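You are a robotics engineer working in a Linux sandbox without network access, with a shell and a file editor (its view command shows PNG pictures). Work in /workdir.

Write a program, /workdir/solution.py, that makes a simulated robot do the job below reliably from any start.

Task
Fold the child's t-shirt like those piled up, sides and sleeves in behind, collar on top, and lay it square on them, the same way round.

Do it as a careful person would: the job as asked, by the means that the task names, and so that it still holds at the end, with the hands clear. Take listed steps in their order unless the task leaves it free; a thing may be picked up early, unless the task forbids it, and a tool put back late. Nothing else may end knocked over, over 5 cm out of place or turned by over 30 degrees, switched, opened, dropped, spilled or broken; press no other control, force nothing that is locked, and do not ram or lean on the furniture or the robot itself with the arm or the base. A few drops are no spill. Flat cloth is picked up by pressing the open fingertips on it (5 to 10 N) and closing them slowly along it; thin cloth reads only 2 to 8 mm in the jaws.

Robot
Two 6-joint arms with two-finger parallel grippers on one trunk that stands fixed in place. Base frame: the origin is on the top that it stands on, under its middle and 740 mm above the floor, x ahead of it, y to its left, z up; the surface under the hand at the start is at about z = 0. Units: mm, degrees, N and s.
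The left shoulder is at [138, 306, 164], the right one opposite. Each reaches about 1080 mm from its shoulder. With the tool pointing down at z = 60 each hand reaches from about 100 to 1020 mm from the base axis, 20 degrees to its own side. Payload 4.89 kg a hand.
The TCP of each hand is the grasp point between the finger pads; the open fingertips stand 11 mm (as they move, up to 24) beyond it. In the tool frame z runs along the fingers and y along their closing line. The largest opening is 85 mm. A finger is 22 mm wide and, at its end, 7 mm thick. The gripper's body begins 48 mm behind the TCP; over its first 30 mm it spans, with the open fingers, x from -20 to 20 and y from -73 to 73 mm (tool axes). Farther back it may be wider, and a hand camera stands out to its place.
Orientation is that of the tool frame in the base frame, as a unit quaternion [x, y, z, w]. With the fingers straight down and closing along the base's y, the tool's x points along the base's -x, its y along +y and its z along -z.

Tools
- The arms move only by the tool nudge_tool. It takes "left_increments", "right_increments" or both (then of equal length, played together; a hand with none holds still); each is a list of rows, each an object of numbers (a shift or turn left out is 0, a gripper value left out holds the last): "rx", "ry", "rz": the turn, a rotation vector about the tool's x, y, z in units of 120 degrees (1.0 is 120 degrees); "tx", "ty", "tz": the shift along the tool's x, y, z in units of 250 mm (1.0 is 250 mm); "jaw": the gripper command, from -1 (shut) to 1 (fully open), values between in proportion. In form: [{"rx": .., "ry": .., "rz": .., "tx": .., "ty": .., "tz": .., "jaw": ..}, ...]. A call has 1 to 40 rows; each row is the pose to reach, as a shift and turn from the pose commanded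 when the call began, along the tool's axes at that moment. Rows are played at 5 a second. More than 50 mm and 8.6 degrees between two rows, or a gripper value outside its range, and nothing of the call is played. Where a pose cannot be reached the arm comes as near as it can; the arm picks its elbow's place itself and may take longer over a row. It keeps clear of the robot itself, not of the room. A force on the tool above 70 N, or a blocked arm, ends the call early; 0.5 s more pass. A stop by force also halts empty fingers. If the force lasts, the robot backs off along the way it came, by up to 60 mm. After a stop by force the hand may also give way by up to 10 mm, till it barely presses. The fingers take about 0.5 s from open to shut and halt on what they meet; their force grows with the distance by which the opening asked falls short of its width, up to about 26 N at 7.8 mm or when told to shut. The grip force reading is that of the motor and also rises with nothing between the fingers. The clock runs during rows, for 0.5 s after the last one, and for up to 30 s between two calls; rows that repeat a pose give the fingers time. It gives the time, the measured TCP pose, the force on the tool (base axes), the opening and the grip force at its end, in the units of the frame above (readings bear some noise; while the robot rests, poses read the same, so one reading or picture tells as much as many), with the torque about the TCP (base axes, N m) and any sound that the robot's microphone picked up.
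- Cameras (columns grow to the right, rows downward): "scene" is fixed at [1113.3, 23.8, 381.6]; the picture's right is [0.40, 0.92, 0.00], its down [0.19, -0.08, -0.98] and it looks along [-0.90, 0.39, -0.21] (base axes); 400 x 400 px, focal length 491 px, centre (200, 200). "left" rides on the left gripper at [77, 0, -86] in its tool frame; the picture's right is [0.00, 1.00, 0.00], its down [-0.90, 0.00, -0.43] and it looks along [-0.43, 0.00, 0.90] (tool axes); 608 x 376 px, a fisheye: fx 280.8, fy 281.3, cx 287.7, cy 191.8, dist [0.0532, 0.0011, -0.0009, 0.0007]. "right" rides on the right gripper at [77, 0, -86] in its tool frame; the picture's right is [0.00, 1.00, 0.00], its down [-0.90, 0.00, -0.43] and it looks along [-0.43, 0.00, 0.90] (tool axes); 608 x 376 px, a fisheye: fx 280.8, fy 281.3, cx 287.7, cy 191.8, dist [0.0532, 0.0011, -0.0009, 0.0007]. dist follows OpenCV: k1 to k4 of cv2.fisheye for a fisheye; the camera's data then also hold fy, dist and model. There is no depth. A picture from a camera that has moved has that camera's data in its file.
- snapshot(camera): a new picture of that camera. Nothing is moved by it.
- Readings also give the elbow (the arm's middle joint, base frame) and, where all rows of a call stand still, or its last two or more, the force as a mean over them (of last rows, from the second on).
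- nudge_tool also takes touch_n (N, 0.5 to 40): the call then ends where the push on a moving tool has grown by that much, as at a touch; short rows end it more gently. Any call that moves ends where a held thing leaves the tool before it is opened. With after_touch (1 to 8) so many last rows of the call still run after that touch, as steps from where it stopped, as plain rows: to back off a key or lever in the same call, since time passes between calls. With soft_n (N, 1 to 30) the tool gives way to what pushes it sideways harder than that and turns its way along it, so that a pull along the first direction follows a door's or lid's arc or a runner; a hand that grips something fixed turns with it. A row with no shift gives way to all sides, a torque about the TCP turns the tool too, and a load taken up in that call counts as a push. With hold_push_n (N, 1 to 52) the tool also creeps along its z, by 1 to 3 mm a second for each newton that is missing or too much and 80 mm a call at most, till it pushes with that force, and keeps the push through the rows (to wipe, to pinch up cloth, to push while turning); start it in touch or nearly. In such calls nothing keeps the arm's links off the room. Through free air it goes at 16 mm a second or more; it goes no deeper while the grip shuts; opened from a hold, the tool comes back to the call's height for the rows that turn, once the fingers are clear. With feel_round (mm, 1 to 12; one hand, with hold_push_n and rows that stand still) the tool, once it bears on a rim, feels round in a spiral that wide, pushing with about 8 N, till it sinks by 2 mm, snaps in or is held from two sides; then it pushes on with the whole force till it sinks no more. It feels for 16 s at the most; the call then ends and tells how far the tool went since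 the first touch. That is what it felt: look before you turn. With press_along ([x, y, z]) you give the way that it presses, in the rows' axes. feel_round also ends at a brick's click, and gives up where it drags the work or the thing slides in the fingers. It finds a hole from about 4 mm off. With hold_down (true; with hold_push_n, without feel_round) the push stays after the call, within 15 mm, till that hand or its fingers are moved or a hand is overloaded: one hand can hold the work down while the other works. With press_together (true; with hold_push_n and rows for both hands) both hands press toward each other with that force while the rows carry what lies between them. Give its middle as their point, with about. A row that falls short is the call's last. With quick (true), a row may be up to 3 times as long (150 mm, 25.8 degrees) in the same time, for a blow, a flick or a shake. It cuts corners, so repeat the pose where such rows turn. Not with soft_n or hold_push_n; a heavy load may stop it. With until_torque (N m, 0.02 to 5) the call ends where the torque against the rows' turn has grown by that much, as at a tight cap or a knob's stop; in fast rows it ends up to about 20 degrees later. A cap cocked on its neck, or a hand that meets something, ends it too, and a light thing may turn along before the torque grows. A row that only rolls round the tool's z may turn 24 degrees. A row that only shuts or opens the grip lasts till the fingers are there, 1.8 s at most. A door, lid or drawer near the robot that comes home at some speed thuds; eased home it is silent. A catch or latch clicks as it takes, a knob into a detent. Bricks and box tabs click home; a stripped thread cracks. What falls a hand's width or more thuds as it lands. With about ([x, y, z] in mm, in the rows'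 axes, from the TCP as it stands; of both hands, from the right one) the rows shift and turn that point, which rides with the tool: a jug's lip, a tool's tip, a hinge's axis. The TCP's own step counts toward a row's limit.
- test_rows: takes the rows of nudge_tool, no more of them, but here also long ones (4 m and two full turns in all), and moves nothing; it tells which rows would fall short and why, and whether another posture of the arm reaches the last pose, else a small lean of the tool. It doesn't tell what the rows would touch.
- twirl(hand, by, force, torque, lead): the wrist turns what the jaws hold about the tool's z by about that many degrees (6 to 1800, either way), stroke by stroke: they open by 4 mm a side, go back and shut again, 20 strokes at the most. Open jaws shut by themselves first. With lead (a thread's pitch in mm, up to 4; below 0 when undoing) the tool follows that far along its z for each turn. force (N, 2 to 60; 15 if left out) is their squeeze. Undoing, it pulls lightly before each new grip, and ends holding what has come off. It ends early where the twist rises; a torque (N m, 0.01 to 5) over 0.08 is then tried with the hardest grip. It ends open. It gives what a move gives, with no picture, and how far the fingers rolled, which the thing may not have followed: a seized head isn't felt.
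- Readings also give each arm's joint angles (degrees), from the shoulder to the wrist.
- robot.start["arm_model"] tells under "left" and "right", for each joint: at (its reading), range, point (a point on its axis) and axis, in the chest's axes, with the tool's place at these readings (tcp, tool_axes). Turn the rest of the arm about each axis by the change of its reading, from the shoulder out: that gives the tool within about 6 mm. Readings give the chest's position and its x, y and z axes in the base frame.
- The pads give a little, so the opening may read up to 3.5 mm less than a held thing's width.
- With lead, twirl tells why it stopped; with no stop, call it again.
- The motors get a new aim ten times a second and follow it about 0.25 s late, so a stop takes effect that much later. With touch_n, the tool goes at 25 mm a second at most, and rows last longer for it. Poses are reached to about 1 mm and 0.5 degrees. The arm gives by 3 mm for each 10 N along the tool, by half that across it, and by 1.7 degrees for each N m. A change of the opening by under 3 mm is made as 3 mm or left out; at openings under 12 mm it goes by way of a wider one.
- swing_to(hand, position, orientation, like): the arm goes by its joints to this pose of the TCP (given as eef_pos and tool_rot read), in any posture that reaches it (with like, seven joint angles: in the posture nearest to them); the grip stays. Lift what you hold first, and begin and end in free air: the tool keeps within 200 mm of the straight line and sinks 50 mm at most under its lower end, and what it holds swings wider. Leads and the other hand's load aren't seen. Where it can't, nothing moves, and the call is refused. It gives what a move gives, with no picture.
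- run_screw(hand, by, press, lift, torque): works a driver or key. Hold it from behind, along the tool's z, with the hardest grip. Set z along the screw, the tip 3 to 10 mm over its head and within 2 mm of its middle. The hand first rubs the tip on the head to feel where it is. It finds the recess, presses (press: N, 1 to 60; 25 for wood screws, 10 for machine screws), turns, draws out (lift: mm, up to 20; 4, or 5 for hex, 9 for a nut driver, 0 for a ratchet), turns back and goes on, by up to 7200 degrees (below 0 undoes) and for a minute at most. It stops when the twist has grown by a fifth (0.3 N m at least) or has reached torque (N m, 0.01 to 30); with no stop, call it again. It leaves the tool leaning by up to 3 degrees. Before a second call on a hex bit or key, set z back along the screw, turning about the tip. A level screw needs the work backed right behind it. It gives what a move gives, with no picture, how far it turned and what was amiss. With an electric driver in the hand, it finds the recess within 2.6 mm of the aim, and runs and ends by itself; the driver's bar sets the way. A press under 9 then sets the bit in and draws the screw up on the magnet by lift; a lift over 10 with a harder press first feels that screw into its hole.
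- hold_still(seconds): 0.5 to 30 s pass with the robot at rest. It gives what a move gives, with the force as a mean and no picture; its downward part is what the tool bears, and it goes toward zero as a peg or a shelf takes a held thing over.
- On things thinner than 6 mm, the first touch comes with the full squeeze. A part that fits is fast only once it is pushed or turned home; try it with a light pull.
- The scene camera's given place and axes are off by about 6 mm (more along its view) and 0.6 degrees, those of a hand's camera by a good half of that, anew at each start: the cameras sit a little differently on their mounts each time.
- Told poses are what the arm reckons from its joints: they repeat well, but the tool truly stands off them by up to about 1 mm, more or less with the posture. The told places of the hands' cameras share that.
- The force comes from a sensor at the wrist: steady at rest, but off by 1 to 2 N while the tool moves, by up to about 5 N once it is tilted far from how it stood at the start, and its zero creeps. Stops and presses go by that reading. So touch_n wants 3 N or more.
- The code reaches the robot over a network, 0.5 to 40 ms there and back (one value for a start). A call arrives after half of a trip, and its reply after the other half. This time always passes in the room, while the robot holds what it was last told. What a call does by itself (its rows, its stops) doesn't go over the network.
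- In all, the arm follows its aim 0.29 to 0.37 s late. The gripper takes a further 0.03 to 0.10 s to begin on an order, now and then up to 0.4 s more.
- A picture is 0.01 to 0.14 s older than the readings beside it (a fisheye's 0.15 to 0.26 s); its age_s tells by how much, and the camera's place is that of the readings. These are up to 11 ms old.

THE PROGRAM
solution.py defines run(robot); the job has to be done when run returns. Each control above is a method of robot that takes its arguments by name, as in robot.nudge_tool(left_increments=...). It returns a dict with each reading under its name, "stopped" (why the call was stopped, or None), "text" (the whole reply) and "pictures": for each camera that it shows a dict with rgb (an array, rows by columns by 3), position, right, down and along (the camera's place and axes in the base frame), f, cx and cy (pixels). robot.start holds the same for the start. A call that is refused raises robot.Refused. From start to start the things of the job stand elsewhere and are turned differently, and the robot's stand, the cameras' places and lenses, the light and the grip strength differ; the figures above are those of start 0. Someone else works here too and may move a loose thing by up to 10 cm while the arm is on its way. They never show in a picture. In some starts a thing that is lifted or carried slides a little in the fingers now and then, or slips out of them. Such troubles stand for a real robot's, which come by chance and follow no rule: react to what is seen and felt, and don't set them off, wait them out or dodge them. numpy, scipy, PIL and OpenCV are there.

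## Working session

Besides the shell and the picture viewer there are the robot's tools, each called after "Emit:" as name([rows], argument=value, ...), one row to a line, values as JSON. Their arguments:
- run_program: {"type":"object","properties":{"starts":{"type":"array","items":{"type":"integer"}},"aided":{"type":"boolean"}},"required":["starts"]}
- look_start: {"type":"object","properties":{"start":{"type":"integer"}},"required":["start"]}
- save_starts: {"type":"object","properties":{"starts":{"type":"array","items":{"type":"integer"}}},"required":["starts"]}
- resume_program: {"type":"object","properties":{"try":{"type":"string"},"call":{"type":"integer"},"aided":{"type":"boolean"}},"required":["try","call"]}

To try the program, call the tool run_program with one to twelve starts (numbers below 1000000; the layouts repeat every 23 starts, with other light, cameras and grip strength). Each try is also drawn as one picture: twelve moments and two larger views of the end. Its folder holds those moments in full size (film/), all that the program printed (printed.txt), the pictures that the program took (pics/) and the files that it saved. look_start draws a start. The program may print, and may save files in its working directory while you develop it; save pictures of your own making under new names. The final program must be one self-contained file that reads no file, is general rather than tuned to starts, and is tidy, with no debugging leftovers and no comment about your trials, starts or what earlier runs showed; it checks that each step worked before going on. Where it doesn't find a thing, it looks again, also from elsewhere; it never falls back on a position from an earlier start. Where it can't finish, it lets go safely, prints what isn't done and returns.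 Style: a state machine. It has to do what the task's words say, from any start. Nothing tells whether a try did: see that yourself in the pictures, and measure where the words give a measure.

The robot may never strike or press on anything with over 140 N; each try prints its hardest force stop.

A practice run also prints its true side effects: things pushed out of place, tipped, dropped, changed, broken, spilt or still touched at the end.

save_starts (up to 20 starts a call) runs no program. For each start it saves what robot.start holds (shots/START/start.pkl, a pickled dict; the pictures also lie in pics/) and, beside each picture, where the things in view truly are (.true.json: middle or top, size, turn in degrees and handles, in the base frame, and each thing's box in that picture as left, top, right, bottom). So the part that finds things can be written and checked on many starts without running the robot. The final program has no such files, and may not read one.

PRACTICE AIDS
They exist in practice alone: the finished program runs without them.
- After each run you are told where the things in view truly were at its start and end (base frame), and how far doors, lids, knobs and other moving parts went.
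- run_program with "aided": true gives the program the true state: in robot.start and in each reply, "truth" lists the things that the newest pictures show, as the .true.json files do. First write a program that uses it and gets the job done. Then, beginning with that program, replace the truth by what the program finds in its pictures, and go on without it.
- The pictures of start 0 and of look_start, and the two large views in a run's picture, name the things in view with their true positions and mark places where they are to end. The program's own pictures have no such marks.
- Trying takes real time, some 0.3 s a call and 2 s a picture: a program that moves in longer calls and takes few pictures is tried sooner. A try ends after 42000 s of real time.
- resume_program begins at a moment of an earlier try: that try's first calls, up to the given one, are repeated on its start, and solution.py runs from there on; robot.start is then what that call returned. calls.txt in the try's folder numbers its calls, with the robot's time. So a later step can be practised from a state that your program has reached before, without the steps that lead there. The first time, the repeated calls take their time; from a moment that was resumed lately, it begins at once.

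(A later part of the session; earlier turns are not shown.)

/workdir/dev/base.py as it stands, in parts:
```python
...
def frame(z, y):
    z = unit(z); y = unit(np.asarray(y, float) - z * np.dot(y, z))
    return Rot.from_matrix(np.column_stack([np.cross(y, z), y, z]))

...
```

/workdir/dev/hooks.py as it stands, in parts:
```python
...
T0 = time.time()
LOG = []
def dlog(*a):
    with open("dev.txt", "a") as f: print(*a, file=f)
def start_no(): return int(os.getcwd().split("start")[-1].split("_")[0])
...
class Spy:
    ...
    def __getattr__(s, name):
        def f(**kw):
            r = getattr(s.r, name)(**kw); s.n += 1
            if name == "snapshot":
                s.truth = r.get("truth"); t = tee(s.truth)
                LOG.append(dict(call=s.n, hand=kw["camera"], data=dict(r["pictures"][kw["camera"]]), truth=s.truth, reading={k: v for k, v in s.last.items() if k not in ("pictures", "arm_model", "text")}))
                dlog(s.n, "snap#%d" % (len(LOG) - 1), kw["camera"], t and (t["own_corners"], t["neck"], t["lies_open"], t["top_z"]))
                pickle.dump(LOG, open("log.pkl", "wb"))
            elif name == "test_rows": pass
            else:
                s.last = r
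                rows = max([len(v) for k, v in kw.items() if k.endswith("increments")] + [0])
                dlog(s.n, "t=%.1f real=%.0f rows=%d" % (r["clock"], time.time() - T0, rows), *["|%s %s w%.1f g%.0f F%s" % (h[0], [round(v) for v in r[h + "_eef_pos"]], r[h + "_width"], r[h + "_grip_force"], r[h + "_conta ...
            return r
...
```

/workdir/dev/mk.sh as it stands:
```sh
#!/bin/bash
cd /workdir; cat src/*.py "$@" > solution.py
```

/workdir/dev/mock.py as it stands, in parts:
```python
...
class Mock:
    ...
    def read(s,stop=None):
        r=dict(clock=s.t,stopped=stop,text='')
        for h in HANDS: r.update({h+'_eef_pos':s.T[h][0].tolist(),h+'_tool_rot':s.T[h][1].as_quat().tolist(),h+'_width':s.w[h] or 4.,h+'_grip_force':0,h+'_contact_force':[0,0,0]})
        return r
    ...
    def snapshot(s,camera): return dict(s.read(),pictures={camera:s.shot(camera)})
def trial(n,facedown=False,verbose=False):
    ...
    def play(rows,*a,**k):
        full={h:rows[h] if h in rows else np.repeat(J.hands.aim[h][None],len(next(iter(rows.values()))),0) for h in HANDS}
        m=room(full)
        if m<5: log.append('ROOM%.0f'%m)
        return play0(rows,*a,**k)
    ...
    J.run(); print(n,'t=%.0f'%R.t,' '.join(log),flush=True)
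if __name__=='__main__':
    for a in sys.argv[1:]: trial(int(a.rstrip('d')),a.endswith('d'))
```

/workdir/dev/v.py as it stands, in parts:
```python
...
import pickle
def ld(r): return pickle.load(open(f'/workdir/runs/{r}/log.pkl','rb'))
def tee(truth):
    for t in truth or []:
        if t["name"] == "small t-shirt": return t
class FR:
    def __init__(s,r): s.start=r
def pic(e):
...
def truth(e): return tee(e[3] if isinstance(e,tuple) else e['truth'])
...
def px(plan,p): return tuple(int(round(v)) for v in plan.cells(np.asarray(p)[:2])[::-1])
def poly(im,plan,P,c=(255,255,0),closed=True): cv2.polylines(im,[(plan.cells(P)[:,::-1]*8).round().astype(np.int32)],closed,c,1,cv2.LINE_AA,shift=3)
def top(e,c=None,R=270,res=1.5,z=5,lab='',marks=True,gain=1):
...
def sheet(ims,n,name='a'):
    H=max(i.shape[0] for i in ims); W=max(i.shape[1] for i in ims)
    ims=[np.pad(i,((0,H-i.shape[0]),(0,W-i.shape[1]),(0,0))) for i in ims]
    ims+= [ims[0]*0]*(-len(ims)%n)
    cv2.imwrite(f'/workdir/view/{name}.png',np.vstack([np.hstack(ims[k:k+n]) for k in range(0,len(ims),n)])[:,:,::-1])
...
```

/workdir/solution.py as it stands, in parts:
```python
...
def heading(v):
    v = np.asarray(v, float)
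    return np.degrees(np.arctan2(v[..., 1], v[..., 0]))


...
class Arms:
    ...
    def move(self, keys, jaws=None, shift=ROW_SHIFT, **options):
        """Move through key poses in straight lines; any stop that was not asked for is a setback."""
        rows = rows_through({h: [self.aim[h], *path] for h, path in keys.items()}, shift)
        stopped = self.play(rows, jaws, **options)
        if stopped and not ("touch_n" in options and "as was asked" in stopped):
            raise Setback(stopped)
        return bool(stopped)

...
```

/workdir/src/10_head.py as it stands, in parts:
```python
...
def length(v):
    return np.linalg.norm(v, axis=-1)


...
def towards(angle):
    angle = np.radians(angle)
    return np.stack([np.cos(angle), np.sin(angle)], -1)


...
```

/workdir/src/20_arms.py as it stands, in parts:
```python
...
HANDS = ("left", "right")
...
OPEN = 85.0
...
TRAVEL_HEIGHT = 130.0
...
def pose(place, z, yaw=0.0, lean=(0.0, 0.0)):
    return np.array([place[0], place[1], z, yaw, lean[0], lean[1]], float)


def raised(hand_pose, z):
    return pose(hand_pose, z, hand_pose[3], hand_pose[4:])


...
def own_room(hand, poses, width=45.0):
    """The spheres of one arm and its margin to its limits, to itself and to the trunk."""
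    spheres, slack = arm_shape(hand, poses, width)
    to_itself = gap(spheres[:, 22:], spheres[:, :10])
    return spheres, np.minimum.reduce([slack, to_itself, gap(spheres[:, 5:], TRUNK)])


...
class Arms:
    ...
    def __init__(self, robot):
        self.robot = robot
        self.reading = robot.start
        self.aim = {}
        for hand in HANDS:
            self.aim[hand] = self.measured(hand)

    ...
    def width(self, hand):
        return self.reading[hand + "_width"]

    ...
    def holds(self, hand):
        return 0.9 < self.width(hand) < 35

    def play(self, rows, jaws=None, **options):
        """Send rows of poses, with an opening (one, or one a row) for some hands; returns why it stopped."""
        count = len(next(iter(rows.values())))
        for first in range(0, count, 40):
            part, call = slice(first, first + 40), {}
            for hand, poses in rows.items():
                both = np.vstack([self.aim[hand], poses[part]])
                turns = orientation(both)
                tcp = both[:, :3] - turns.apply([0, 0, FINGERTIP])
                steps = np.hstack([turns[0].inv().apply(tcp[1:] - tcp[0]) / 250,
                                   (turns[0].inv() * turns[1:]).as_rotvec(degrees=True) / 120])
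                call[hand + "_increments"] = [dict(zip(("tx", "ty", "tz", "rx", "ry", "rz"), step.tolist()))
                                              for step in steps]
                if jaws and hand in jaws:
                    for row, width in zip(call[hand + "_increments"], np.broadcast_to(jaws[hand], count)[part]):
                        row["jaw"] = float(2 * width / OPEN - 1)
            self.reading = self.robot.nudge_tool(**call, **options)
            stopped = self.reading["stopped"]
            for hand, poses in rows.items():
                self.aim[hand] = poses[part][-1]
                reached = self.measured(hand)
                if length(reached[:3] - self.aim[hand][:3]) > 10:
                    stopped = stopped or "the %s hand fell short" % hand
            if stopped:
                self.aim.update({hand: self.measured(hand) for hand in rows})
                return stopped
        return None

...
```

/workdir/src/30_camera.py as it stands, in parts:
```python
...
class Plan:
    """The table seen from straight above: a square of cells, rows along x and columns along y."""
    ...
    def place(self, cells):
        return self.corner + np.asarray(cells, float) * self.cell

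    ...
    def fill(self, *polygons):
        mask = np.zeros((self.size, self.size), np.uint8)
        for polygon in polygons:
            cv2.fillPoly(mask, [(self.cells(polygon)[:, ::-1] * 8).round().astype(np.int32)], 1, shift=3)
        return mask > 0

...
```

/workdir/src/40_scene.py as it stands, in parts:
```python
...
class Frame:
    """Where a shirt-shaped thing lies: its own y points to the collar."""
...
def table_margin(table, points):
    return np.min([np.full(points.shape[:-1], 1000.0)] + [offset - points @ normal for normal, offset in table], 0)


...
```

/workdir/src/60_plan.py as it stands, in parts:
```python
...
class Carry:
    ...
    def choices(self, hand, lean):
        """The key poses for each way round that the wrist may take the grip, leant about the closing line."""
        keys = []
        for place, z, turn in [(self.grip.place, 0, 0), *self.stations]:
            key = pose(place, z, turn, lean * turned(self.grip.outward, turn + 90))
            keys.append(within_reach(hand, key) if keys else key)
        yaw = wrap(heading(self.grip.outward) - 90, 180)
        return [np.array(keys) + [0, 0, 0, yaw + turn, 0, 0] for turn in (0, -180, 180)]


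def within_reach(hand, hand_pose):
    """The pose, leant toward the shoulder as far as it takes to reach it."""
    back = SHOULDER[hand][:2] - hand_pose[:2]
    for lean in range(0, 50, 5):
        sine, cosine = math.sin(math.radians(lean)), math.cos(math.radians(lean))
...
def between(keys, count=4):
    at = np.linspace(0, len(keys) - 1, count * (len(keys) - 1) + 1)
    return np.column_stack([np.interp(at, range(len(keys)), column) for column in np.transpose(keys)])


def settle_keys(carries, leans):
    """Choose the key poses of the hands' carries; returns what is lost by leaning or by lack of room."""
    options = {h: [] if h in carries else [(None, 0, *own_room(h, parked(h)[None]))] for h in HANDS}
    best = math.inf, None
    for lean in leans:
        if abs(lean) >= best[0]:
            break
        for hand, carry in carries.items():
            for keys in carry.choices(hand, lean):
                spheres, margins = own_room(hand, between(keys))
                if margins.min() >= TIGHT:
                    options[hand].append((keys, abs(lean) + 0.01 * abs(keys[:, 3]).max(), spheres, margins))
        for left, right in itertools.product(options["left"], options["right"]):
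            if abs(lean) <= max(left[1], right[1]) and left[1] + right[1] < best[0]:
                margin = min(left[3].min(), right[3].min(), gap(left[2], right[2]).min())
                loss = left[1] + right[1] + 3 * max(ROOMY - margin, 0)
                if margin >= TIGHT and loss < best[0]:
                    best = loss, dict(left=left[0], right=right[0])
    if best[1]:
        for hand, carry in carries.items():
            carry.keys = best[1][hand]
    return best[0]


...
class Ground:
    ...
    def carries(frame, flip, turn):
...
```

```bash
cd /workdir/dev; export OMP_NUM_THREADS=1 OPENBLAS_NUM_THREADS=1; (python mock.py 1d 2 3d 4 6 7d 8 9d 10 11 > /tmp/m1 2>&1 &  python mock.py 12d 13d 14 15 16d 17 18d 19 20d 21 22 > /tmp/m2 2>&1; wait); cat /tmp/m1 /tmp/m2
```

```text
1 t=171 survey draw_out (350,-175,90 m46) ends (300,75,-45 m44) corner ROOM-5 (175,0,15 m33) hem (300,175,-75 m42) tuck_first (293,201,-75 m-1) tuck_second (293,200,-75 m-1) fold_in_half (281,50,-44 m-10) stack (670,316,144 m-1) check
2 t=164 survey draw_out (350,-175,90 m45) ends (300,75,-45 m44) corner ROOM-5 (175,0,15 m38) hem (275,-125,60 m42) tuck_first (261,-148,60 m-1) tuck_second (262,-148,60 m-1) fold_in_half (326,-36,60 m-2) stack (687,338,141 m0) check
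3 t=171 survey draw_out (325,-175,90 m43) ends (300,75,-45 m43) corner (200,-25,30 m27) hem (275,175,-60 m41) tuck_first (261,198,-60 m-1) tuck_second (261,198,-60 m-1) fold_in_half (326,86,-60 m-3) stack (705,286,142 m-1) check
4 t=160 survey draw_out (350,-200,90 m47) ends (275,50,-30 m46) corner ROOM-7 (175,0,15 m37) hem (275,-150,60 m42) tuck_first (262,-173,60 m-1) tuck_second (261,-173,60 m-1) fold_in_half (326,-61,60 m-2) stack (719,300,126 m0) check
6 t=159 survey draw_out (325,150,-90 m41) ends (250,-125,15 m38) corner (250,0,-45 m24) hem ROOM-0 (225,-175,45 m40) ROOM-1 tuck_first (206,-193,45 m0) tuck_second (206,-193,44 m0) fold_in_half (297,-102,45 m-2) stack (393,-634,41 m0) check
7 t=170 survey draw_out (350,-175,90 m46) ends (300,75,-45 m44) corner ROOM-5 (175,0,15 m38) hem (275,150,-60 m43) tuck_first (261,173,-59 m-1) tuck_second (261,173,-60 m-1) fold_in_half (326,61,-60 m-3) stack (696,309,125 m-1) check
8 t=163 survey draw_out (350,-175,90 m46) ends (300,75,-45 m44) corner ROOM-5 (175,0,15 m37) hem (275,-125,60 m42) tuck_first (261,-148,60 m-1) tuck_second (262,-148,60 m-1) fold_in_half (326,-36,60 m-2) stack (663,332,135 m0) check
9 t=163 survey draw_out (300,125,-90 m37) ends (250,-150,30 m35) corner (250,-25,-45 m16) hem (325,25,-90 m23) tuck_first (325,52,-90 m-1) tuck_second (325,52,-90 m-13) fold_in_half (237,-127,-30 m-12) stack (401,-603,43 m-1) check
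10 t=164 survey draw_out (350,-175,90 m45) ends (300,75,-45 m44) corner ROOM-5 (175,0,15 m37) hem (275,-125,60 m42) tuck_first (261,-148,60 m-1) tuck_second (262,-148,60 m-1) fold_in_half (326,-36,60 m-2) stack (704,278,142 m0) check
setback: the arms have no room for the next move
setback: the arms have no room for the next move
setback: the arms have no room for the next move
setback: the arms have no room for the next move
setback: the arms have no room for the next move
setback: the arms have no room for the next move
setback: the arms have no room for the next move
setback: the arms have no room for the next move
setback: the arms have no room for the next move
setback: the arms have no room for the next move
setback: the arms have no room for the next move
setback: the arms have no room for the next move
setback: the arms have no room for the next move
setback: the arms have no room for the next move
setback: the arms have no room for the next move
setback: the arms have no room for the next move
11 t=311 survey draw_out (150,50,-75 m0) ends recover (125,150,-75 m-14) ends recover (125,150,-75 m-14) ends recover (125,150,-75 m-14) ends recover (125,150,-75 m-14) ends recover (125,150,-75 m-14) ends recover (125,150,-75 m-14) ends recover (125,150,-75 m-14) ends recover (125,150,-75 m-14) ends recover (125,150,-75 m-14) ends recover (125,150,-75 m-14) ends recover (125,150,-75 m-14) ends recover (125,150,-75 m-14) ends recover (125,150,-75 m-14) ends recover (125,150,-75 m-14) ends recover (125,150,-75 m-14) ends recover (125,150,-75 m-14)
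12 t=158 survey draw_out (375,200,-90 m46) ends (275,25,-15 m47) corner ROOM-2 (200,0,-15 m41) hem (275,150,-60 m42) tuck_first (261,173,-59 m-1) tuck_second (261,173,-60 m-1) fold_in_half (275,-25,0 m-9) stack (324,-486,42 m0) check
setback: the arms have no room for the next move
setback: the arms have no room for the next move
setback: the arms have no room for the next move
setback: the arms have no room for the next move
setback: the arms have no room for the next move
setback: the arms have no room for the next move
setback: the arms have no room for the next move
setback: the arms have no room for the next move
setback: the arms have no room for the next move
setback: the arms have no room for the next move
setback: the arms have no room for the next move
setback: the arms have no room for the next move
setback: the arms have no room for the next move
setback: the arms have no room for the next move
setback: the arms have no room for the next move
setback: the arms have no room for the next move
13 t=305 survey draw_out (150,75,-75 m4) ends recover (150,100,-75 m-11) ends recover (150,100,-75 m-11) ends recover (150,100,-75 m-11) ends recover (150,100,-75 m-11) ends recover (150,100,-75 m-11) ends recover (150,100,-75 m-11) ends recover (150,100,-75 m-11) ends recover (150,100,-75 m-11) ends recover (150,100,-75 m-11) ends recover (150,100,-75 m-11) ends recover (150,100,-75 m-11) ends recover (150,100,-75 m-11) ends recover (150,100,-75 m-11) ends recover (150,100,-75 m-11) ends recover (150,100,-75 m-11) ends recover (150,100,-75 m-11)
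14 t=164 survey draw_out (350,-175,90 m46) ends (300,75,-45 m44) corner ROOM-5 (175,0,15 m38) hem (275,-125,60 m42) tuck_first (261,-148,60 m-1) tuck_second (262,-148,60 m-1) fold_in_half (326,-36,60 m-2) stack (696,309,125 m0) check
15 t=164 survey draw_out (300,125,-90 m37) ends (250,-150,30 m35) corner (250,-25,-45 m16) hem ROOM-5 (225,-200,45 m38) ROOM-4 tuck_first (206,-218,45 m0) tuck_second (206,-218,44 m0) fold_in_half (297,-127,44 m-2) stack (387,-606,26 m0) check
16 t=171 survey draw_out (350,-175,90 m45) ends (300,75,-45 m44) corner (225,0,30 m37) hem (275,150,-60 m43) tuck_first (261,173,-59 m-1) tuck_second (261,173,-60 m-1) fold_in_half (326,61,-60 m-3) stack (696,309,125 m-1) check
17 t=158 survey draw_out (350,175,-90 m44) ends ROOM4 (250,-25,0 m46) corner ROOM-6 (175,0,-15 m40) hem (275,-150,60 m44) tuck_first (262,-173,60 m-1) tuck_second (261,-173,60 m-1) fold_in_half (326,-61,60 m-14) stack (281,-495,36 m-12) check
18 t=158 survey draw_out (325,175,-90 m43) ends (250,-75,30 m43) corner ROOM-17 (250,50,-45 m17) hem (500,50,-135 m37) tuck_first (518,69,-134 m0) tuck_second (519,69,-134 m0) fold_in_half (428,-21,-135 m-15) stack (290,-486,47 m-13) check
19 t=158 survey draw_out (350,175,-90 m44) ends ROOM-15 (250,0,-15 m40) ROOM-4 corner ROOM-6 (175,0,-15 m34) hem (300,-175,75 m43) tuck_first (293,-201,75 m-1) tuck_second (293,-201,75 m-1) fold_in_half (280,-50,44 m-8) stack (306,-485,54 m0) check
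20 t=158 survey draw_out (325,150,-90 m40) ends (225,-75,15 m41) corner (250,0,-45 m24) hem (475,-125,165 m34) tuck_first (501,-132,164 m0) tuck_second (501,-132,164 m0) fold_in_half (376,-98,165 m-2) stack (396,-600,39 m0) check
21 t=158 survey draw_out (350,200,-90 m45) ends (275,-50,30 m46) corner ROOM-8 (175,0,-15 m42) hem (275,-150,60 m44) tuck_first (262,-173,60 m-1) tuck_second (261,-173,60 m-1) fold_in_half (326,-61,60 m-2) stack (381,-527,60 m0) check
22 t=158 survey draw_out (325,150,-90 m40) ends ROOM3 (200,-50,15 m40) corner ROOM-7 (250,25,-45 m23) hem (250,-175,60 m40) ROOM5 tuck_first (236,-198,60 m-1) tuck_second (236,-198,59 m-1) fold_in_half (300,-86,59 m-2) stack (288,-502,56 m0) check
```

```bash
cd /workdir/dev; rm -f ../view/a.png; python - <<'E'
from v import *
from mock import Mock
ims=[]
for n in (11,13):
    R=Mock(n); pl=Plan((200,0),700,2.0); c=Plan((200,0),700,20.)
    im=np.zeros((pl.size,pl.size,3),np.uint8)+200
    T=R.table+[(towards(-135),322)]
    im[table_margin(T,pl.points)>0]=(170,150,110)
    im[pl.fill(R.pile.place(PILE_OUTLINE))]=(50,110,150); im[pl.fill(R.poly)]=(90,150,190)
    for p,r in (((60,420),72),((60,-420),72),((-10,0),60)): im[length(pl.points-p)<r]=40
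    P=c.points.reshape(-1,2); ok={}
    for h in HANDS:
        best=np.full(len(P),-99.)
        for yaw in range(-180,180,45):
            best=np.maximum(best,own_room(h,np.array([pose(p,0,yaw) for p in P]))[1])
        ok[h]=best>5
    for p,a,b in zip(P,ok['left'],ok['right']):
        if a or b: cv2.circle(im,px(pl,p),2,(0,160,0) if a and b else (255,0,0) if a else (0,0,255),-1)
    poly(im,pl,Frame((150,-50),-50).place(SHIRT))
    ims.append(im)
sheet(ims,2)
E
```

```text
(no output)
```

View /workdir/view/a.png

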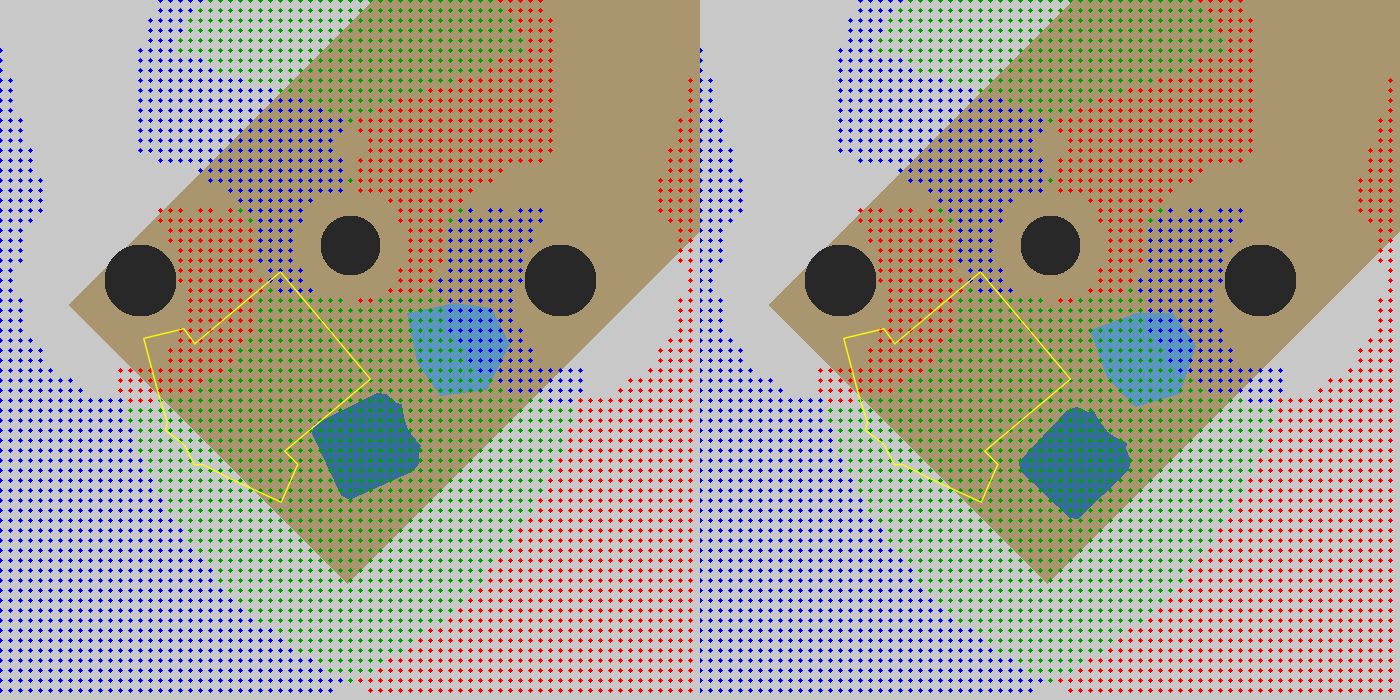

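```bash
cd /workdir; python - <<'E'
s=open('src/20_arms.py').read()
s=s.replace('''        self.aim = {}
        for hand''','''        self.shut = dict.fromkeys(HANDS, False)
        self.aim = {}
        for hand''')
s=s.replace("return 0.9 < self.width(hand) < 35","return self.shut[hand] and self.width(hand) > 0.9")
s=s.replace('''                        row["jaw"] = float(2 * width / OPEN - 1)
''','''                        row["jaw"] = float(2 * width / OPEN - 1)
                        self.shut[hand] = width == 0
''')
open('src/20_arms.py','w').write(s)
s=open('src/60_plan.py').read()
s=s.replace('''        return [np.array(keys) + [0, 0, 0, yaw + turn, 0, 0] for turn in (0, -180, 180)]
''','''        return [np.array(keys) + [0, 0, 0, yaw + turn, 0, 0] for turn in (0, -180, 180)]

    def swept(self, keys):
        """Poses all along the way, from above the grip to above the place where the hand leaves."""
        start, end = keys[0] + np.r_[22 * self.grip.outward, 0, 0, 0, 0], keys[-1] + np.r_[50 * self.leave, 0, 0, 0, 0]
        return np.vstack([raised(start, TRAVEL_HEIGHT), start, between(keys), end, raised(end, TRAVEL_HEIGHT)])
''')
s=s.replace("own_room(hand, between(keys))","own_room(hand, carry.swept(keys))")
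open('src/60_plan.py','w').write(s)
s=open('dev/mock.py').read()
s=s.replace("log.append('ROOM%.0f'%m)","log.append('ROOM%.0f'%m+':'+sys._getframe(2).f_code.co_name+'/'+sys._getframe(3).f_code.co_name)")
open('dev/mock.py','w').write(s)
E
cd dev; export OMP_NUM_THREADS=1 OPENBLAS_NUM_THREADS=1; (python mock.py 0 4 6 15 17 > /tmp/m1 2>&1 &  python mock.py 18d 19 21 22 12d > /tmp/m2 2>&1; wait); cat /tmp/m1 /tmp/m2
```

```text
0 t=162 survey draw_out (350,-175,90 m45) ends (300,75,-45 m44) corner (250,-50,45 m36) hem (500,-75,135 m43) tuck_first (518,-94,134 m0) tuck_second (519,-94,134 m0) fold_in_half (428,-2,135 m-2) stack (708,291,131 m0) check
4 t=158 survey draw_out (350,-200,90 m47) ends (275,50,-30 m43) corner (275,-50,45 m36) hem (500,-75,135 m43) tuck_first (518,-94,134 m0) tuck_second (519,-94,134 m0) fold_in_half (428,-2,135 m-2) stack (719,300,126 m0) check
6 t=159 survey draw_out (325,150,-90 m41) ends (250,-125,15 m38) corner (250,-25,-45 m11) hem (250,-200,45 m38) tuck_first (230,-218,45 m0) tuck_second (230,-218,44 m0) fold_in_half (322,-128,44 m-2) stack (393,-634,41 m0) check
15 t=159 survey draw_out (300,125,-90 m37) ends (250,-150,15 m26) corner (250,-25,-45 m-6) hem (250,-225,45 m36) tuck_first (230,-244,45 m0) tuck_second (230,-243,44 m0) fold_in_half (322,-152,45 m-2) stack (387,-606,26 m0) check
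17 t=159 survey draw_out (350,175,-90 m44) ends (300,-50,45 m44) corner (225,25,-30 m34) hem (275,-150,60 m45) tuck_first (262,-173,60 m-1) tuck_second (261,-173,60 m-1) fold_in_half (326,-61,60 m-17) stack (281,-495,36 m-16) check
18 t=158 survey draw_out (325,175,-90 m43) ends (250,-75,30 m43) corner (225,25,-30 m9) hem (275,100,-60 m37) tuck_first (261,123,-60 m-1) tuck_second (261,123,-60 m-1) fold_in_half (289,-24,-30 m-18) stack (290,-486,47 m-13) check
19 t=157 survey draw_out (350,175,-90 m44) ends (275,-75,30 m44) corner (225,25,-30 m23) hem (275,-175,60 m43) tuck_first (262,-198,60 m-1) tuck_second (262,-198,60 m-1) fold_in_half (326,-86,60 m-2) stack (306,-485,54 m0) check
21 t=158 survey draw_out (350,200,-90 m45) ends (275,-50,30 m45) corner (225,25,-30 m36) hem (275,-150,60 m45) tuck_first (262,-173,60 m-1) tuck_second (261,-173,60 m-1) fold_in_half (326,-61,60 m-2) stack (381,-527,60 m0) check
22 t=159 survey draw_out (325,150,-90 m40) ends (275,-125,30 m39) corner (275,0,-45 m13) hem (275,-200,60 m39) tuck_first (261,-223,60 m-1) tuck_second (262,-223,60 m-1) fold_in_half (326,-111,60 m-2) stack (288,-502,56 m0) check
12 t=158 survey draw_out (375,200,-90 m46) ends (275,-50,30 m46) corner (250,25,-30 m35) hem (500,75,-135 m40) tuck_first (519,94,-134 m0) tuck_second (519,94,-134 m0) fold_in_half (428,2,-135 m-3) stack (324,-486,42 m-1) check
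```

```bash
cd /workdir; python - <<'E'
s=open('dev/hooks.py').read()
s=s.replace('pickle.dump(LOG, open("log.pkl", "wb"))','LOG[-1]["state"] = STATE[0]; f_ = open("log.pkl", "ab"); pickle.dump(LOG[-1], f_); f_.close(); LOG[-1] = None')
s=s.replace("LOG = []","LOG = []; STATE = ['']")
s+='''
STATES = "survey examine draw_out spread_by_ends spread_by_corner spread_by_hem tuck_first_side tuck_second_side fold_in_half stack check recover".split()
def dev_run(robot, limit=220, peek=()):
    robot = Spy(robot); J = Job(robot); trail = []
    for name in STATES:
        if not hasattr(J, name): continue
        def w(f=getattr(J, name), name=name):
            if robot.last["clock"] > limit and name not in ("examine", "check", "stack"): trail.append("TIMEOUT"); return None
            STATE[0] = name; dlog("== " + name)
            if name != "examine": trail.append(name.replace("spread_by_", "").replace("_side", ""))
            try: r = f()
            except Setback as e: dlog("SETBACK", e); raise
            if name == "survey": dlog("pile", J.pile and (J.pile.origin.round(), round(J.pile.collar)), [(round(heading(n)), o) for n, o in J.table], J.where)
            return r
        setattr(J, name, w)
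    take0, lay0, rec0 = J.take, J.lay, recognise
    def take(move, *a, **k):
        dlog("move", round(move.merit), move.frame.origin.round(), round(move.frame.collar), {h: (c.grip.place.round().tolist(), c.keys[0, 3:].round().tolist(), c.keys[-1].round().tolist()) for h, c in move.carries.items()})
        try: take0(move, *a, **k)
        finally: dlog("miss", getattr(J, "miss", None))
    def lay(move, *a, **k):
        if STATE[0] in peek: robot.snapshot(camera="scene")
        lay0(move, *a, **k)
    def rec(sight):
        r = rec0(sight); dlog("stage", r and (r[1], round(r[0], 2), r[2].origin.round(), round(r[2].collar), round(r[3], 2), round(r[4]))); return r
    J.take, J.lay = take, lay; globals()["recognise"] = rec
    try: J.run()
    except Exception: dlog(traceback.format_exc()); print(traceback.format_exc()[-400:])
    print(" ".join(trail), "t=%.0f" % robot.last["clock"])
'''
open('dev/hooks.py','w').write(s)
s=open('dev/v.py').read()
s=s.replace("def ld(r): return pickle.load(open(f'/workdir/runs/{r}/log.pkl','rb'))",'''def ld(r):
    f=open(f'/workdir/runs/{r}/log.pkl','rb'); L=[]
    while True:
        try: L.append(pickle.load(f))
        except EOFError: break
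    return L[0] if isinstance(L[0],list) else L''')
open('dev/v.py','w').write(s)
E
cat > dev/b1.py <<'E'
def run(robot):
    global TWIST
    k = [115, 116, 118, 119, 122, 123, 120, 121, 124, 127, 132, 133].index(start_no())
    TWIST = k % 3 != 2
    if k % 2: TUCK.update(z=-1.5, zh=0.5, zs=1.5)
    if k % 4 >= 2: TUCK.update(height=155., back=1.0, over=4.)
    dlog("variant", TWIST, TUCK)
    dev_run(robot, 190, ("tuck_first_side", "tuck_second_side", "fold_in_half", "stack"))
E
dev/mk.sh dev/hooks.py dev/b1.py; mkdir -p /tmp/x/1_start115 && cd /tmp/x/1_start115 && rm -f * && python - <<'E'
import sys; sys.path.insert(0,'/workdir/dev'); from mock import Mock
g={}; exec(open('/workdir/solution.py').read(),g)
R=Mock(0); R.t=150; g['run'](R); print(open('dev.txt').read()[:1500])
E
```

```text
survey draw_out TIMEOUT t=191
variant True {'height': 125.0, 'back': 0.9, 'over': 2.0, 'hem': 16.0, 'top': 336.0}
== survey
1 t=152.3 real=2 rows=9 |l [333, 230, 544] w85.0 g0 F[0, 0, 0] |r [333, -230, 544] w85.0 g0 F[0, 0, 0] 
2 snap#0 left None
3 snap#1 right None
pile (array([708., 291.]), 132) [(45, np.float64(870.0)), (135, np.float64(314.0)), (-45, np.float64(478.0))] [467.97105466 507.31978445]
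== examine
4 t=154.4 real=6 rows=8 |l [457, 507, 504] w85.0 g0 F[0, 0, 0] |r [400, -520, 404] w85.0 g0 F[0, 0, 0] 
5 snap#2 left None
stage None
== draw_out
move 46 [ 350. -175.] 90 {'left': ([439.0, 466.0], [-28.0, 0.0, 0.0], [350.0, -175.0, 10.0, -0.0, 0.0, 0.0])}
6 t=156.7 real=7 rows=9 |l [429, 446, 151] w45.0 g0 F[0, 0, 0] |r [400, -520, 404] w85.0 g0 F[0, 0, 0] 
7 snap#3 left None
8 t=160.0 real=7 rows=14 |l [439, 466, 36] w4.0 g0 F[0, 0, 0] |r [400, -520, 404] w85.0 g0 F[0, 0, 0] 
miss 0.85071015
9 t=163.3 real=7 rows=14 |l [350, 265, 494] w4.0 g0 F[0, 0, 0] |r [400, -520, 404] w85.0 g0 F[0, 0, 0] 
10 t=167.0 real=7 rows=16 |l [350, -175, 34] w4.0 g0 F[0, 0, 0] |r [400, -520, 404] w85.0 g0 F[0, 0, 0] 
11 t=169.1 real=7 rows=8 |l [350, -230, 93] w30.0 g0 F[0, 0, 0] |r [400, -520, 404] w85.0 g0 F[0, 0, 0] 
== examine
12 t=172.0 real=7 rows=12 |l [339, 15, 504] w85.0 g0 F[0, 0, 0] |r [400, -520, 404] w85.0 g0 F[0, 0, 0] 
13 snap#4 left None
14 t=175.1 real=8 rows=13 |l [400, 520, 404] w85.0 g0 F[0, 0, 0] |r [339, 15, 504] w85.0 g0 F[0, 0, 0] 
15 snap#5 right None
16 t=178.2 real=8 rows=13 |l [264, 15, 50
```

Emit:
run_program(starts=[115,116,118,119,122,123,120,121,124,127,132,133], aided=true)

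```text
start 115: the program ran to its end; ended at 197 s after 77 calls; force stops 0; side effects: none; picture: runs/009_start115/film.png
truly, at the start (base frame, mm): small t-shirt middle [474.0, 533.0, 32.0], its own corners (two of the hem, then the upper outer ends) [[561.0, 481.0, 6.0], [511.0, 555.0, 2.0], [479.0, 634.0, 3.0], [428.0, 444.0, 1.0]], the middle of its top edge [380.0, 583.0, 9.0], 23% lying open; folded t-shirt middle [708.0, 291.0, 30.0], turned 42.0 degrees; folded t-shirt middle [709.0, 288.0, 10.0], turned 40.0 degrees
truly, at the end (base frame, mm): small t-shirt middle [370.0, -23.0, 7.0], its own corners (two of the hem, then the upper outer ends) [[210.0, -98.0, 13.0], [420.0, -233.0, 9.0], [487.0, -7.0, 1.0], [224.0, 149.0, 8.0]], the middle of its top edge [451.0, 134.0, 2.0], 76% lying open
survey draw_out ends corner corner corner draw_out ends hem TIMEOUT t=197

start 116: the program ran to its end; ended at 199 s after 77 calls; force stops 0; side effects: none; picture: runs/009_start116/film.png
truly, at the start (base frame, mm): small t-shirt middle [481.0, 508.0, 32.0], its own corners (two of the hem, then the upper outer ends) [[581.0, 496.0, 6.0], [505.0, 543.0, 2.0], [443.0, 602.0, 3.0], [476.0, 407.0, 1.0]], the middle of its top edge [375.0, 514.0, 9.0], 23% lying open; folded t-shirt middle [671.0, 322.0, 30.0], turned 57.0 degrees; folded t-shirt middle [670.0, 316.0, 10.0], turned 55.0 degrees
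truly, at the end (base frame, mm): small t-shirt middle [395.0, 51.0, 5.0], its own corners (two of the hem, then the upper outer ends) [[442.0, -183.0, 9.0], [628.0, 10.0, 2.0], [448.0, 223.0, 1.0], [233.0, 1.0, 1.0]], the middle of its top edge [262.0, 169.0, 2.0], 91% lying open
survey draw_out ends corner corner corner draw_out ends hem TIMEOUT t=199

start 118: the program ran to its end; ended at 237 s after 100 calls; force stops 0; side effects: none; picture: runs/009_start118/film.png
truly, at the start (base frame, mm): small t-shirt middle [488.0, 551.0, 32.0], its own corners (two of the hem, then the upper outer ends) [[570.0, 492.0, 6.0], [526.0, 570.0, 2.0], [502.0, 652.0, 3.0], [434.0, 466.0, 1.0]], the middle of its top edge [399.0, 609.0, 9.0], 23% lying open; folded t-shirt middle [706.0, 291.0, 30.0], turned 53.0 degrees; folded t-shirt middle [705.0, 286.0, 10.0], turned 52.0 degrees
truly, at the end (base frame, mm): small t-shirt middle [691.0, 316.0, 59.0], its own corners (two of the hem, then the upper outer ends) [[643.0, 332.0, 47.0], [658.0, 337.0, 44.0], [638.0, 329.0, 52.0], [622.0, 341.0, 47.0]], the middle of its top edge [637.0, 380.0, 40.0], 26% lying open
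setback: the arms have no room for the next move
setback: the arms have no room for the next move
survey draw_out ends corner corner recover corner recover draw_out ends hem tuck_first tuck_second fold_in_half stack check t=237

start 119: the program ran to its end; ended at 201 s after 77 calls; force stops 0; side effects: none; picture: runs/009_start119/film.png
truly, at the start (base frame, mm): small t-shirt middle [485.0, 547.0, 32.0], its own corners (two of the hem, then the upper outer ends) [[577.0, 504.0, 6.0], [519.0, 572.0, 2.0], [479.0, 648.0, 3.0], [448.0, 453.0, 1.0]], the middle of its top edge [386.0, 586.0, 9.0], 23% lying open; folded t-shirt middle [718.0, 303.0, 30.0], turned 39.0 degrees; folded t-shirt middle [719.0, 299.0, 10.0], turned 37.0 degrees
truly, at the end (base frame, mm): small t-shirt middle [353.0, 40.0, 3.0], its own corners (two of the hem, then the upper outer ends) [[128.0, 84.0, 12.0], [324.0, 272.0, 15.0], [579.0, 107.0, 12.0], [252.0, -177.0, 3.0]], the middle of its top edge [466.0, -93.0, 2.0], 95% lying open
survey draw_out ends corner corner corner draw_out ends corner TIMEOUT t=201

start 122: the program ran to its end; ended at 229 s after 97 calls; force stops 0; side effects: none; picture: runs/009_start122/film.png
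truly, at the start (base frame, mm): small t-shirt middle [477.0, 497.0, 32.0], its own corners (two of the hem, then the upper outer ends) [[574.0, 467.0, 6.0], [507.0, 527.0, 2.0], [457.0, 596.0, 3.0], [454.0, 399.0, 1.0]], the middle of its top edge [374.0, 522.0, 9.0], 23% lying open
truly, at the end (base frame, mm): small t-shirt middle [691.0, 317.0, 59.0], its own corners (two of the hem, then the upper outer ends) [[596.0, 380.0, 23.0], [704.0, 393.0, 50.0], [730.0, 374.0, 42.0], [630.0, 389.0, 42.0]], the middle of its top edge [670.0, 396.0, 42.0], 27% lying open
survey draw_out ends corner hem hem corner hem tuck_second fold_in_half stack check t=229

start 123: the program ran to its end; ended at 190 s after 77 calls; force stops 0; side effects: none; picture: runs/009_start123/film.png
truly, at the start (base frame, mm): small t-shirt middle [497.0, 547.0, 32.0], its own corners (two of the hem, then the upper outer ends) [[591.0, 509.0, 6.0], [531.0, 574.0, 2.0], [487.0, 648.0, 3.0], [466.0, 451.0, 1.0]], the middle of its top edge [397.0, 581.0, 9.0], 23% lying open
truly, at the end (base frame, mm): small t-shirt middle [377.0, 56.0, 5.0], its own corners (two of the hem, then the upper outer ends) [[420.0, -183.0, 7.0], [613.0, 15.0, 2.0], [429.0, 225.0, 1.0], [209.0, 11.0, 1.0]], the middle of its top edge [250.0, 180.0, 2.0], 93% lying open
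survey draw_out ends corner corner corner draw_out ends hem TIMEOUT t=190

start 120: the program ran to its end; ended at 169 s after 70 calls; force stops 0; side effects: none; picture: runs/009_start120/film.png
truly, at the start (base frame, mm): small t-shirt middle [522.0, -255.0, 32.0], its own corners (two of the hem, then the upper outer ends) [[447.0, -323.0, 6.0], [532.0, -296.0, 2.0], [618.0, -290.0, 3.0], [450.0, -184.0, 1.0]], the middle of its top edge [597.0, -180.0, 9.0], 23% lying open; folded t-shirt middle [330.0, -500.0, 30.0], turned -48.0 degrees; folded t-shirt middle [326.0, -500.0, 10.0], turned -49.0 degrees
truly, at the end (base frame, mm): small t-shirt middle [346.0, -486.0, 54.0], its own corners (two of the hem, then the upper outer ends) [[427.0, -430.0, 33.0], [437.0, -467.0, 41.0], [417.0, -474.0, 42.0], [372.0, -393.0, 37.0]], the middle of its top edge [418.0, -445.0, 54.0], 29% lying open; folded t-shirt middle [330.0, -500.0, 30.0], turned -48.0 degrees; folded t-shirt middle [326.0, -500.0, 10.0], turned -49.0 degrees
survey draw_out ends corner hem tuck_second fold_in_half stack check t=169

start 121: the program ran to its end; ended at 212 s after 77 calls; force stops 0; side effects: none; picture: runs/009_start121/film.png
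truly, at the start (base frame, mm): small t-shirt middle [623.0, -423.0, 32.0], its own corners (two of the hem, then the upper outer ends) [[554.0, -498.0, 6.0], [636.0, -464.0, 2.0], [721.0, -449.0, 3.0], [544.0, -360.0, 1.0]], the middle of its top edge [690.0, -342.0, 9.0], 23% lying open; folded t-shirt middle [397.0, -633.0, 30.0], turned -46.0 degrees; folded t-shirt middle [393.0, -634.0, 10.0], turned -48.0 degrees
truly, at the end (base frame, mm): small t-shirt middle [269.0, -56.0, 5.0], its own corners (two of the hem, then the upper outer ends) [[104.0, 89.0, 2.0], [348.0, -9.0, 1.0], [324.0, -299.0, 2.0], [339.0, 138.0, 9.0]], the middle of its top edge [411.0, -86.0, 2.0], 67% lying open
survey draw_out ends corner hem corner corner draw_out ends TIMEOUT t=212

start 124: the program ran to its end; ended at 114 s after 35 calls; force stops 0; side effects: none; picture: runs/009_start124/film.png
truly, at the start (base frame, mm): small t-shirt middle [602.0, -412.0, 32.0], its own corners (two of the hem, then the upper outer ends) [[556.0, -503.0, 6.0], [626.0, -448.0, 2.0], [703.0, -410.0, 3.0], [509.0, -373.0, 1.0]], the middle of its top edge [644.0, -315.0, 9.0], 23% lying open; folded t-shirt middle [404.0, -604.0, 30.0], turned -44.0 degrees; folded t-shirt middle [401.0, -604.0, 10.0], turned -46.0 degrees
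truly, at the end (base frame, mm): small t-shirt middle [287.0, -79.0, 13.0], its own corners (two of the hem, then the upper outer ends) [[262.0, -39.0, 2.0], [214.0, -267.0, 2.0], [318.0, -239.0, 7.0], [306.0, 141.0, 7.0]], the middle of its top edge [339.0, -61.0, 3.0], 45% lying open
setback: the arms have no room for the next move
setback: the arms have no room for the next move
setback: the arms have no room for the next move
setback: the arms have no room for the next move
setback: the arms have no room for the next move
setback: the arms have no room for the next move
setback: the arms have no room for the next move
setback: the arms have no room for the next move
setback: the arms have no room for the next move
setback: the arms have no room for the next move
setback: the arms have no room for the next move
setback: the arms have no room for the next move
setback: the arms have no room for the next move
setback: the arms have no room for the next move
setback: the arms have no room for the next move
setback: the arms have no room for the next move
setback: the arms have no room for the next move
setback: the arms have no room for the next move
setback: the arms have no room for the next move
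survey draw_out ends recover ends recover ends recover ends recover ends recover ends recover ends recover ends recover ends recover ends recover ends recover ends recover ends recover ends recover ends recover ends recover ends recover ends recover ends recover t=51

start 127: the program ran to its end; ended at 192 s after 76 calls; force stops 0; side effects: none; picture: runs/009_start127/film.png
truly, at the start (base frame, mm): small t-shirt middle [556.0, -315.0, 32.0], its own corners (two of the hem, then the upper outer ends) [[505.0, -403.0, 6.0], [578.0, -352.0, 2.0], [657.0, -319.0, 3.0], [465.0, -271.0, 1.0]], the middle of its top edge [604.0, -221.0, 9.0], 23% lying open; folded t-shirt middle [328.0, -486.0, 30.0], turned -46.0 degrees; folded t-shirt middle [325.0, -487.0, 10.0], turned -47.0 degrees
truly, at the end (base frame, mm): small t-shirt middle [334.0, -4.0, 6.0], its own corners (two of the hem, then the upper outer ends) [[519.0, 12.0, 4.0], [374.0, -182.0, 2.0], [188.0, -155.0, 4.0], [402.0, 222.0, 2.0]], the middle of its top edge [376.0, -12.0, 6.0], 65% lying open
setback: the left hand fell short
survey draw_out ends corner hem corner corner recover draw_out ends TIMEOUT t=192

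start 132: the program ran to its end; ended at 184 s after 79 calls; force stops 0; side effects: none; picture: runs/009_start132/film.png
truly, at the start (base frame, mm): small t-shirt middle [515.0, -282.0, 32.0], its own corners (two of the hem, then the upper outer ends) [[448.0, -358.0, 6.0], [530.0, -322.0, 2.0], [614.0, -306.0, 3.0], [436.0, -220.0, 1.0]], the middle of its top edge [581.0, -199.0, 9.0], 23% lying open; folded t-shirt middle [285.0, -494.0, 30.0], turned -53.0 degrees; folded t-shirt middle [281.0, -496.0, 10.0], turned -54.0 degrees
truly, at the end (base frame, mm): small t-shirt middle [298.0, -492.0, 62.0], its own corners (two of the hem, then the upper outer ends) [[368.0, -427.0, 34.0], [350.0, -486.0, 42.0], [351.0, -455.0, 55.0], [354.0, -480.0, 68.0]], the middle of its top edge [370.0, -454.0, 74.0], 23% lying open; folded t-shirt middle [285.0, -494.0, 30.0], turned -53.0 degrees; folded t-shirt middle [281.0, -496.0, 10.0], turned -54.0 degrees
survey draw_out ends corner hem tuck_second tuck_second fold_in_half stack check t=184

start 133: the program ran to its end; ended at 205 s after 75 calls; force stops 0; side effects: none; picture: runs/009_start133/film.png
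truly, at the start (base frame, mm): small t-shirt middle [535.0, -257.0, 32.0], its own corners (two of the hem, then the upper outer ends) [[457.0, -321.0, 6.0], [544.0, -299.0, 2.0], [629.0, -296.0, 3.0], [467.0, -183.0, 1.0]], the middle of its top edge [613.0, -185.0, 9.0], 23% lying open; folded t-shirt middle [294.0, -487.0, 30.0], turned -42.0 degrees; folded t-shirt middle [290.0, -487.0, 10.0], turned -43.0 degrees
truly, at the end (base frame, mm): small t-shirt middle [387.0, -47.0, 4.0], its own corners (two of the hem, then the upper outer ends) [[147.0, -36.0, 3.0], [291.0, -232.0, 2.0], [581.0, -187.0, 2.0], [382.0, 177.0, 3.0]], the middle of its top edge [534.0, 31.0, 2.0], 92% lying open
survey draw_out ends corner corner corner draw_out ends corner TIMEOUT t=205
```

```bash
cd /workdir/dev; cat > film.py <<'E'
from v import *
import re
def examined(r):
    """(entry, following state) for the last picture of each examine"""
    L=ld(r); out=[]
    for k,e in enumerate(L):
        if e['state'] in('examine','check') and (k+1==len(L) or L[k+1]['state']!=e['state']): out.append((k,e,L[k+1]['state'] if k+1<len(L) else 'end'))
    return out
def strip(r,first=1,last=99,R=290,res=2.9):
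    ims=[]
    for k,e,nx in examined(r)[first:last]:
        if truth(e): ims.append(top(e,None,R,res,5,f"{r[9:]}#{k}>{nx.replace('spread_by_','')[:8]}",gain=1.2)[0])
    return ims
if __name__=='__main__':
    b=sys.argv[1]; n=int(sys.argv[2]); ims=[]
    for s in sys.argv[3:]:
        x=strip(f'{b}_start{s}')[:n]; ims+=x+[x[0]*0]*(n-len(x))
    sheet(ims,n)
E
rm -f ../view/a.png; python film.py 009 9 115 116 118 119 122 123
```

```text
(no output)
```

View /workdir/view/a.png

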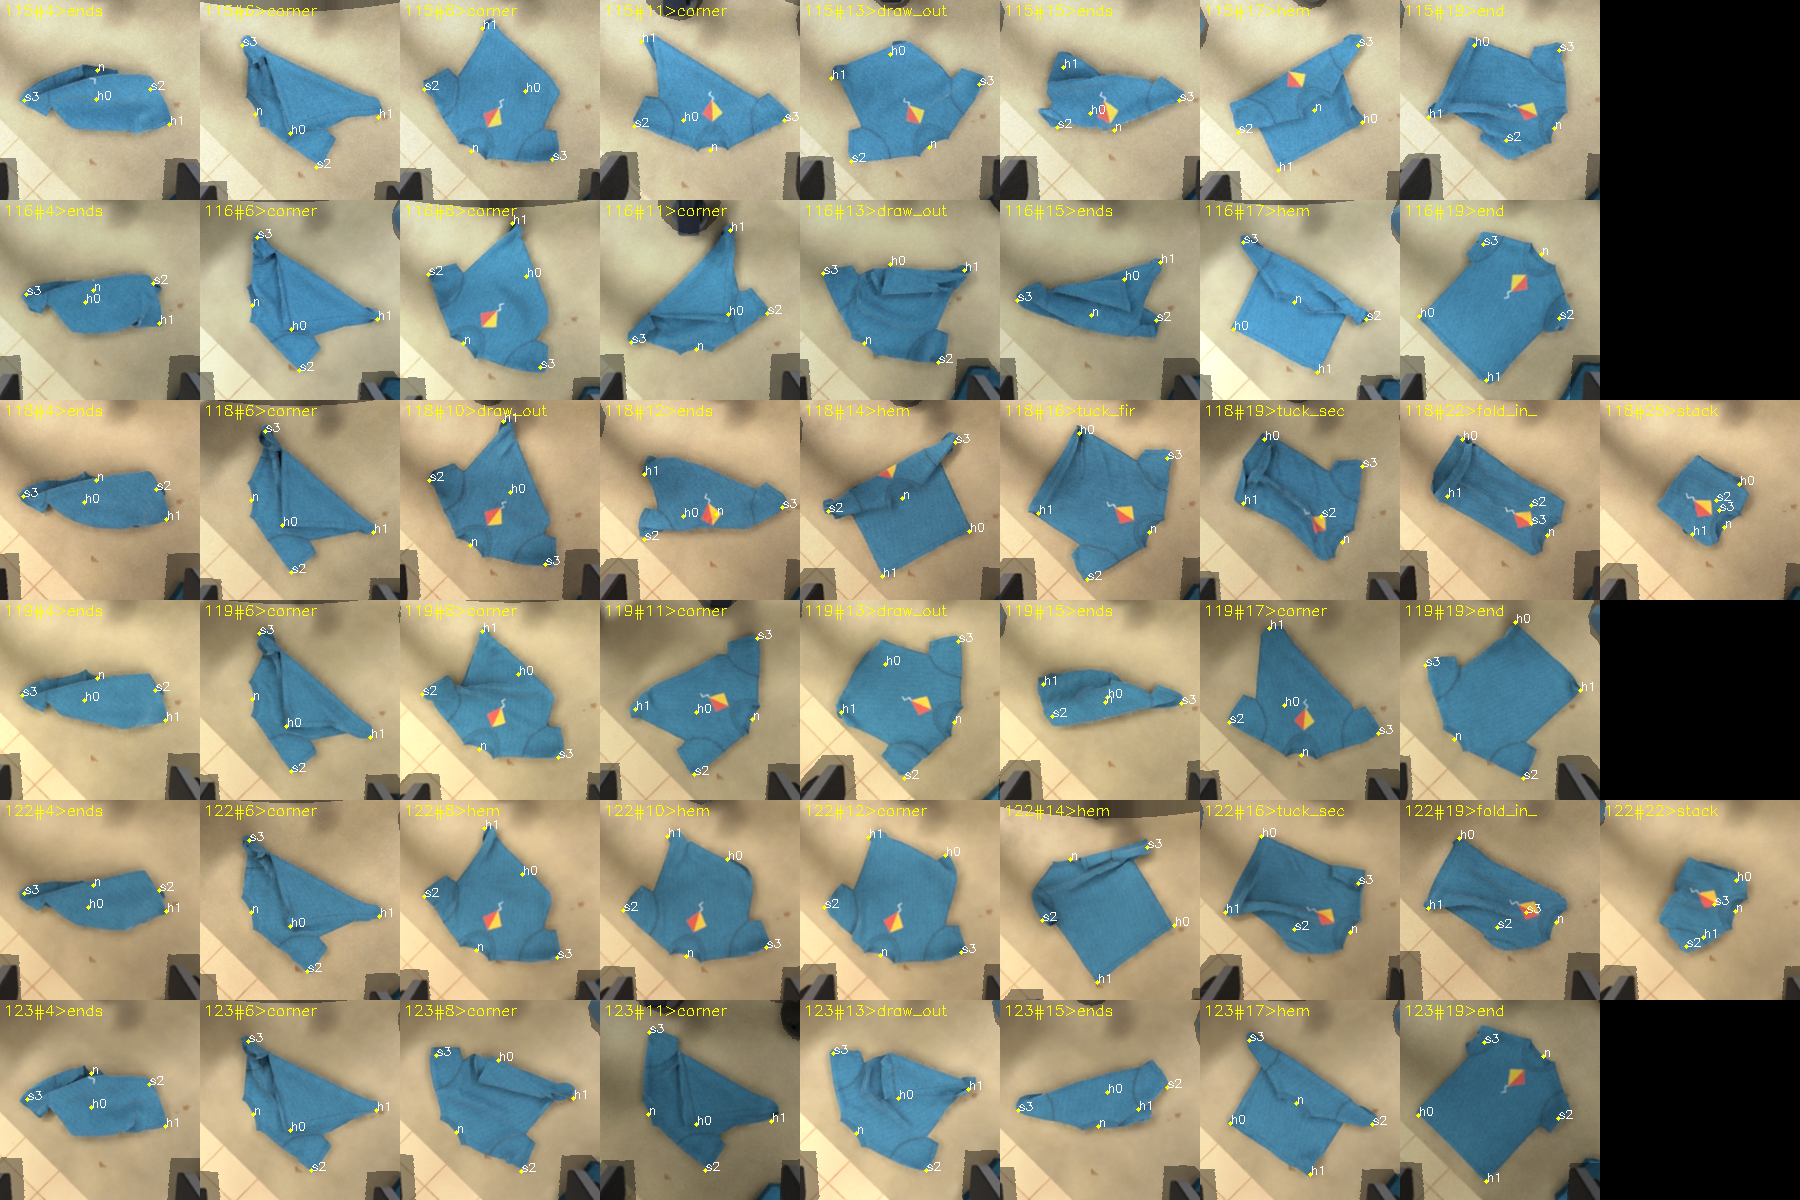

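```bash
cd /workdir/dev; rm -f ../view/a.png; python film.py 009 9 120 121 124 127 132 133
```

```text
(no output)
```

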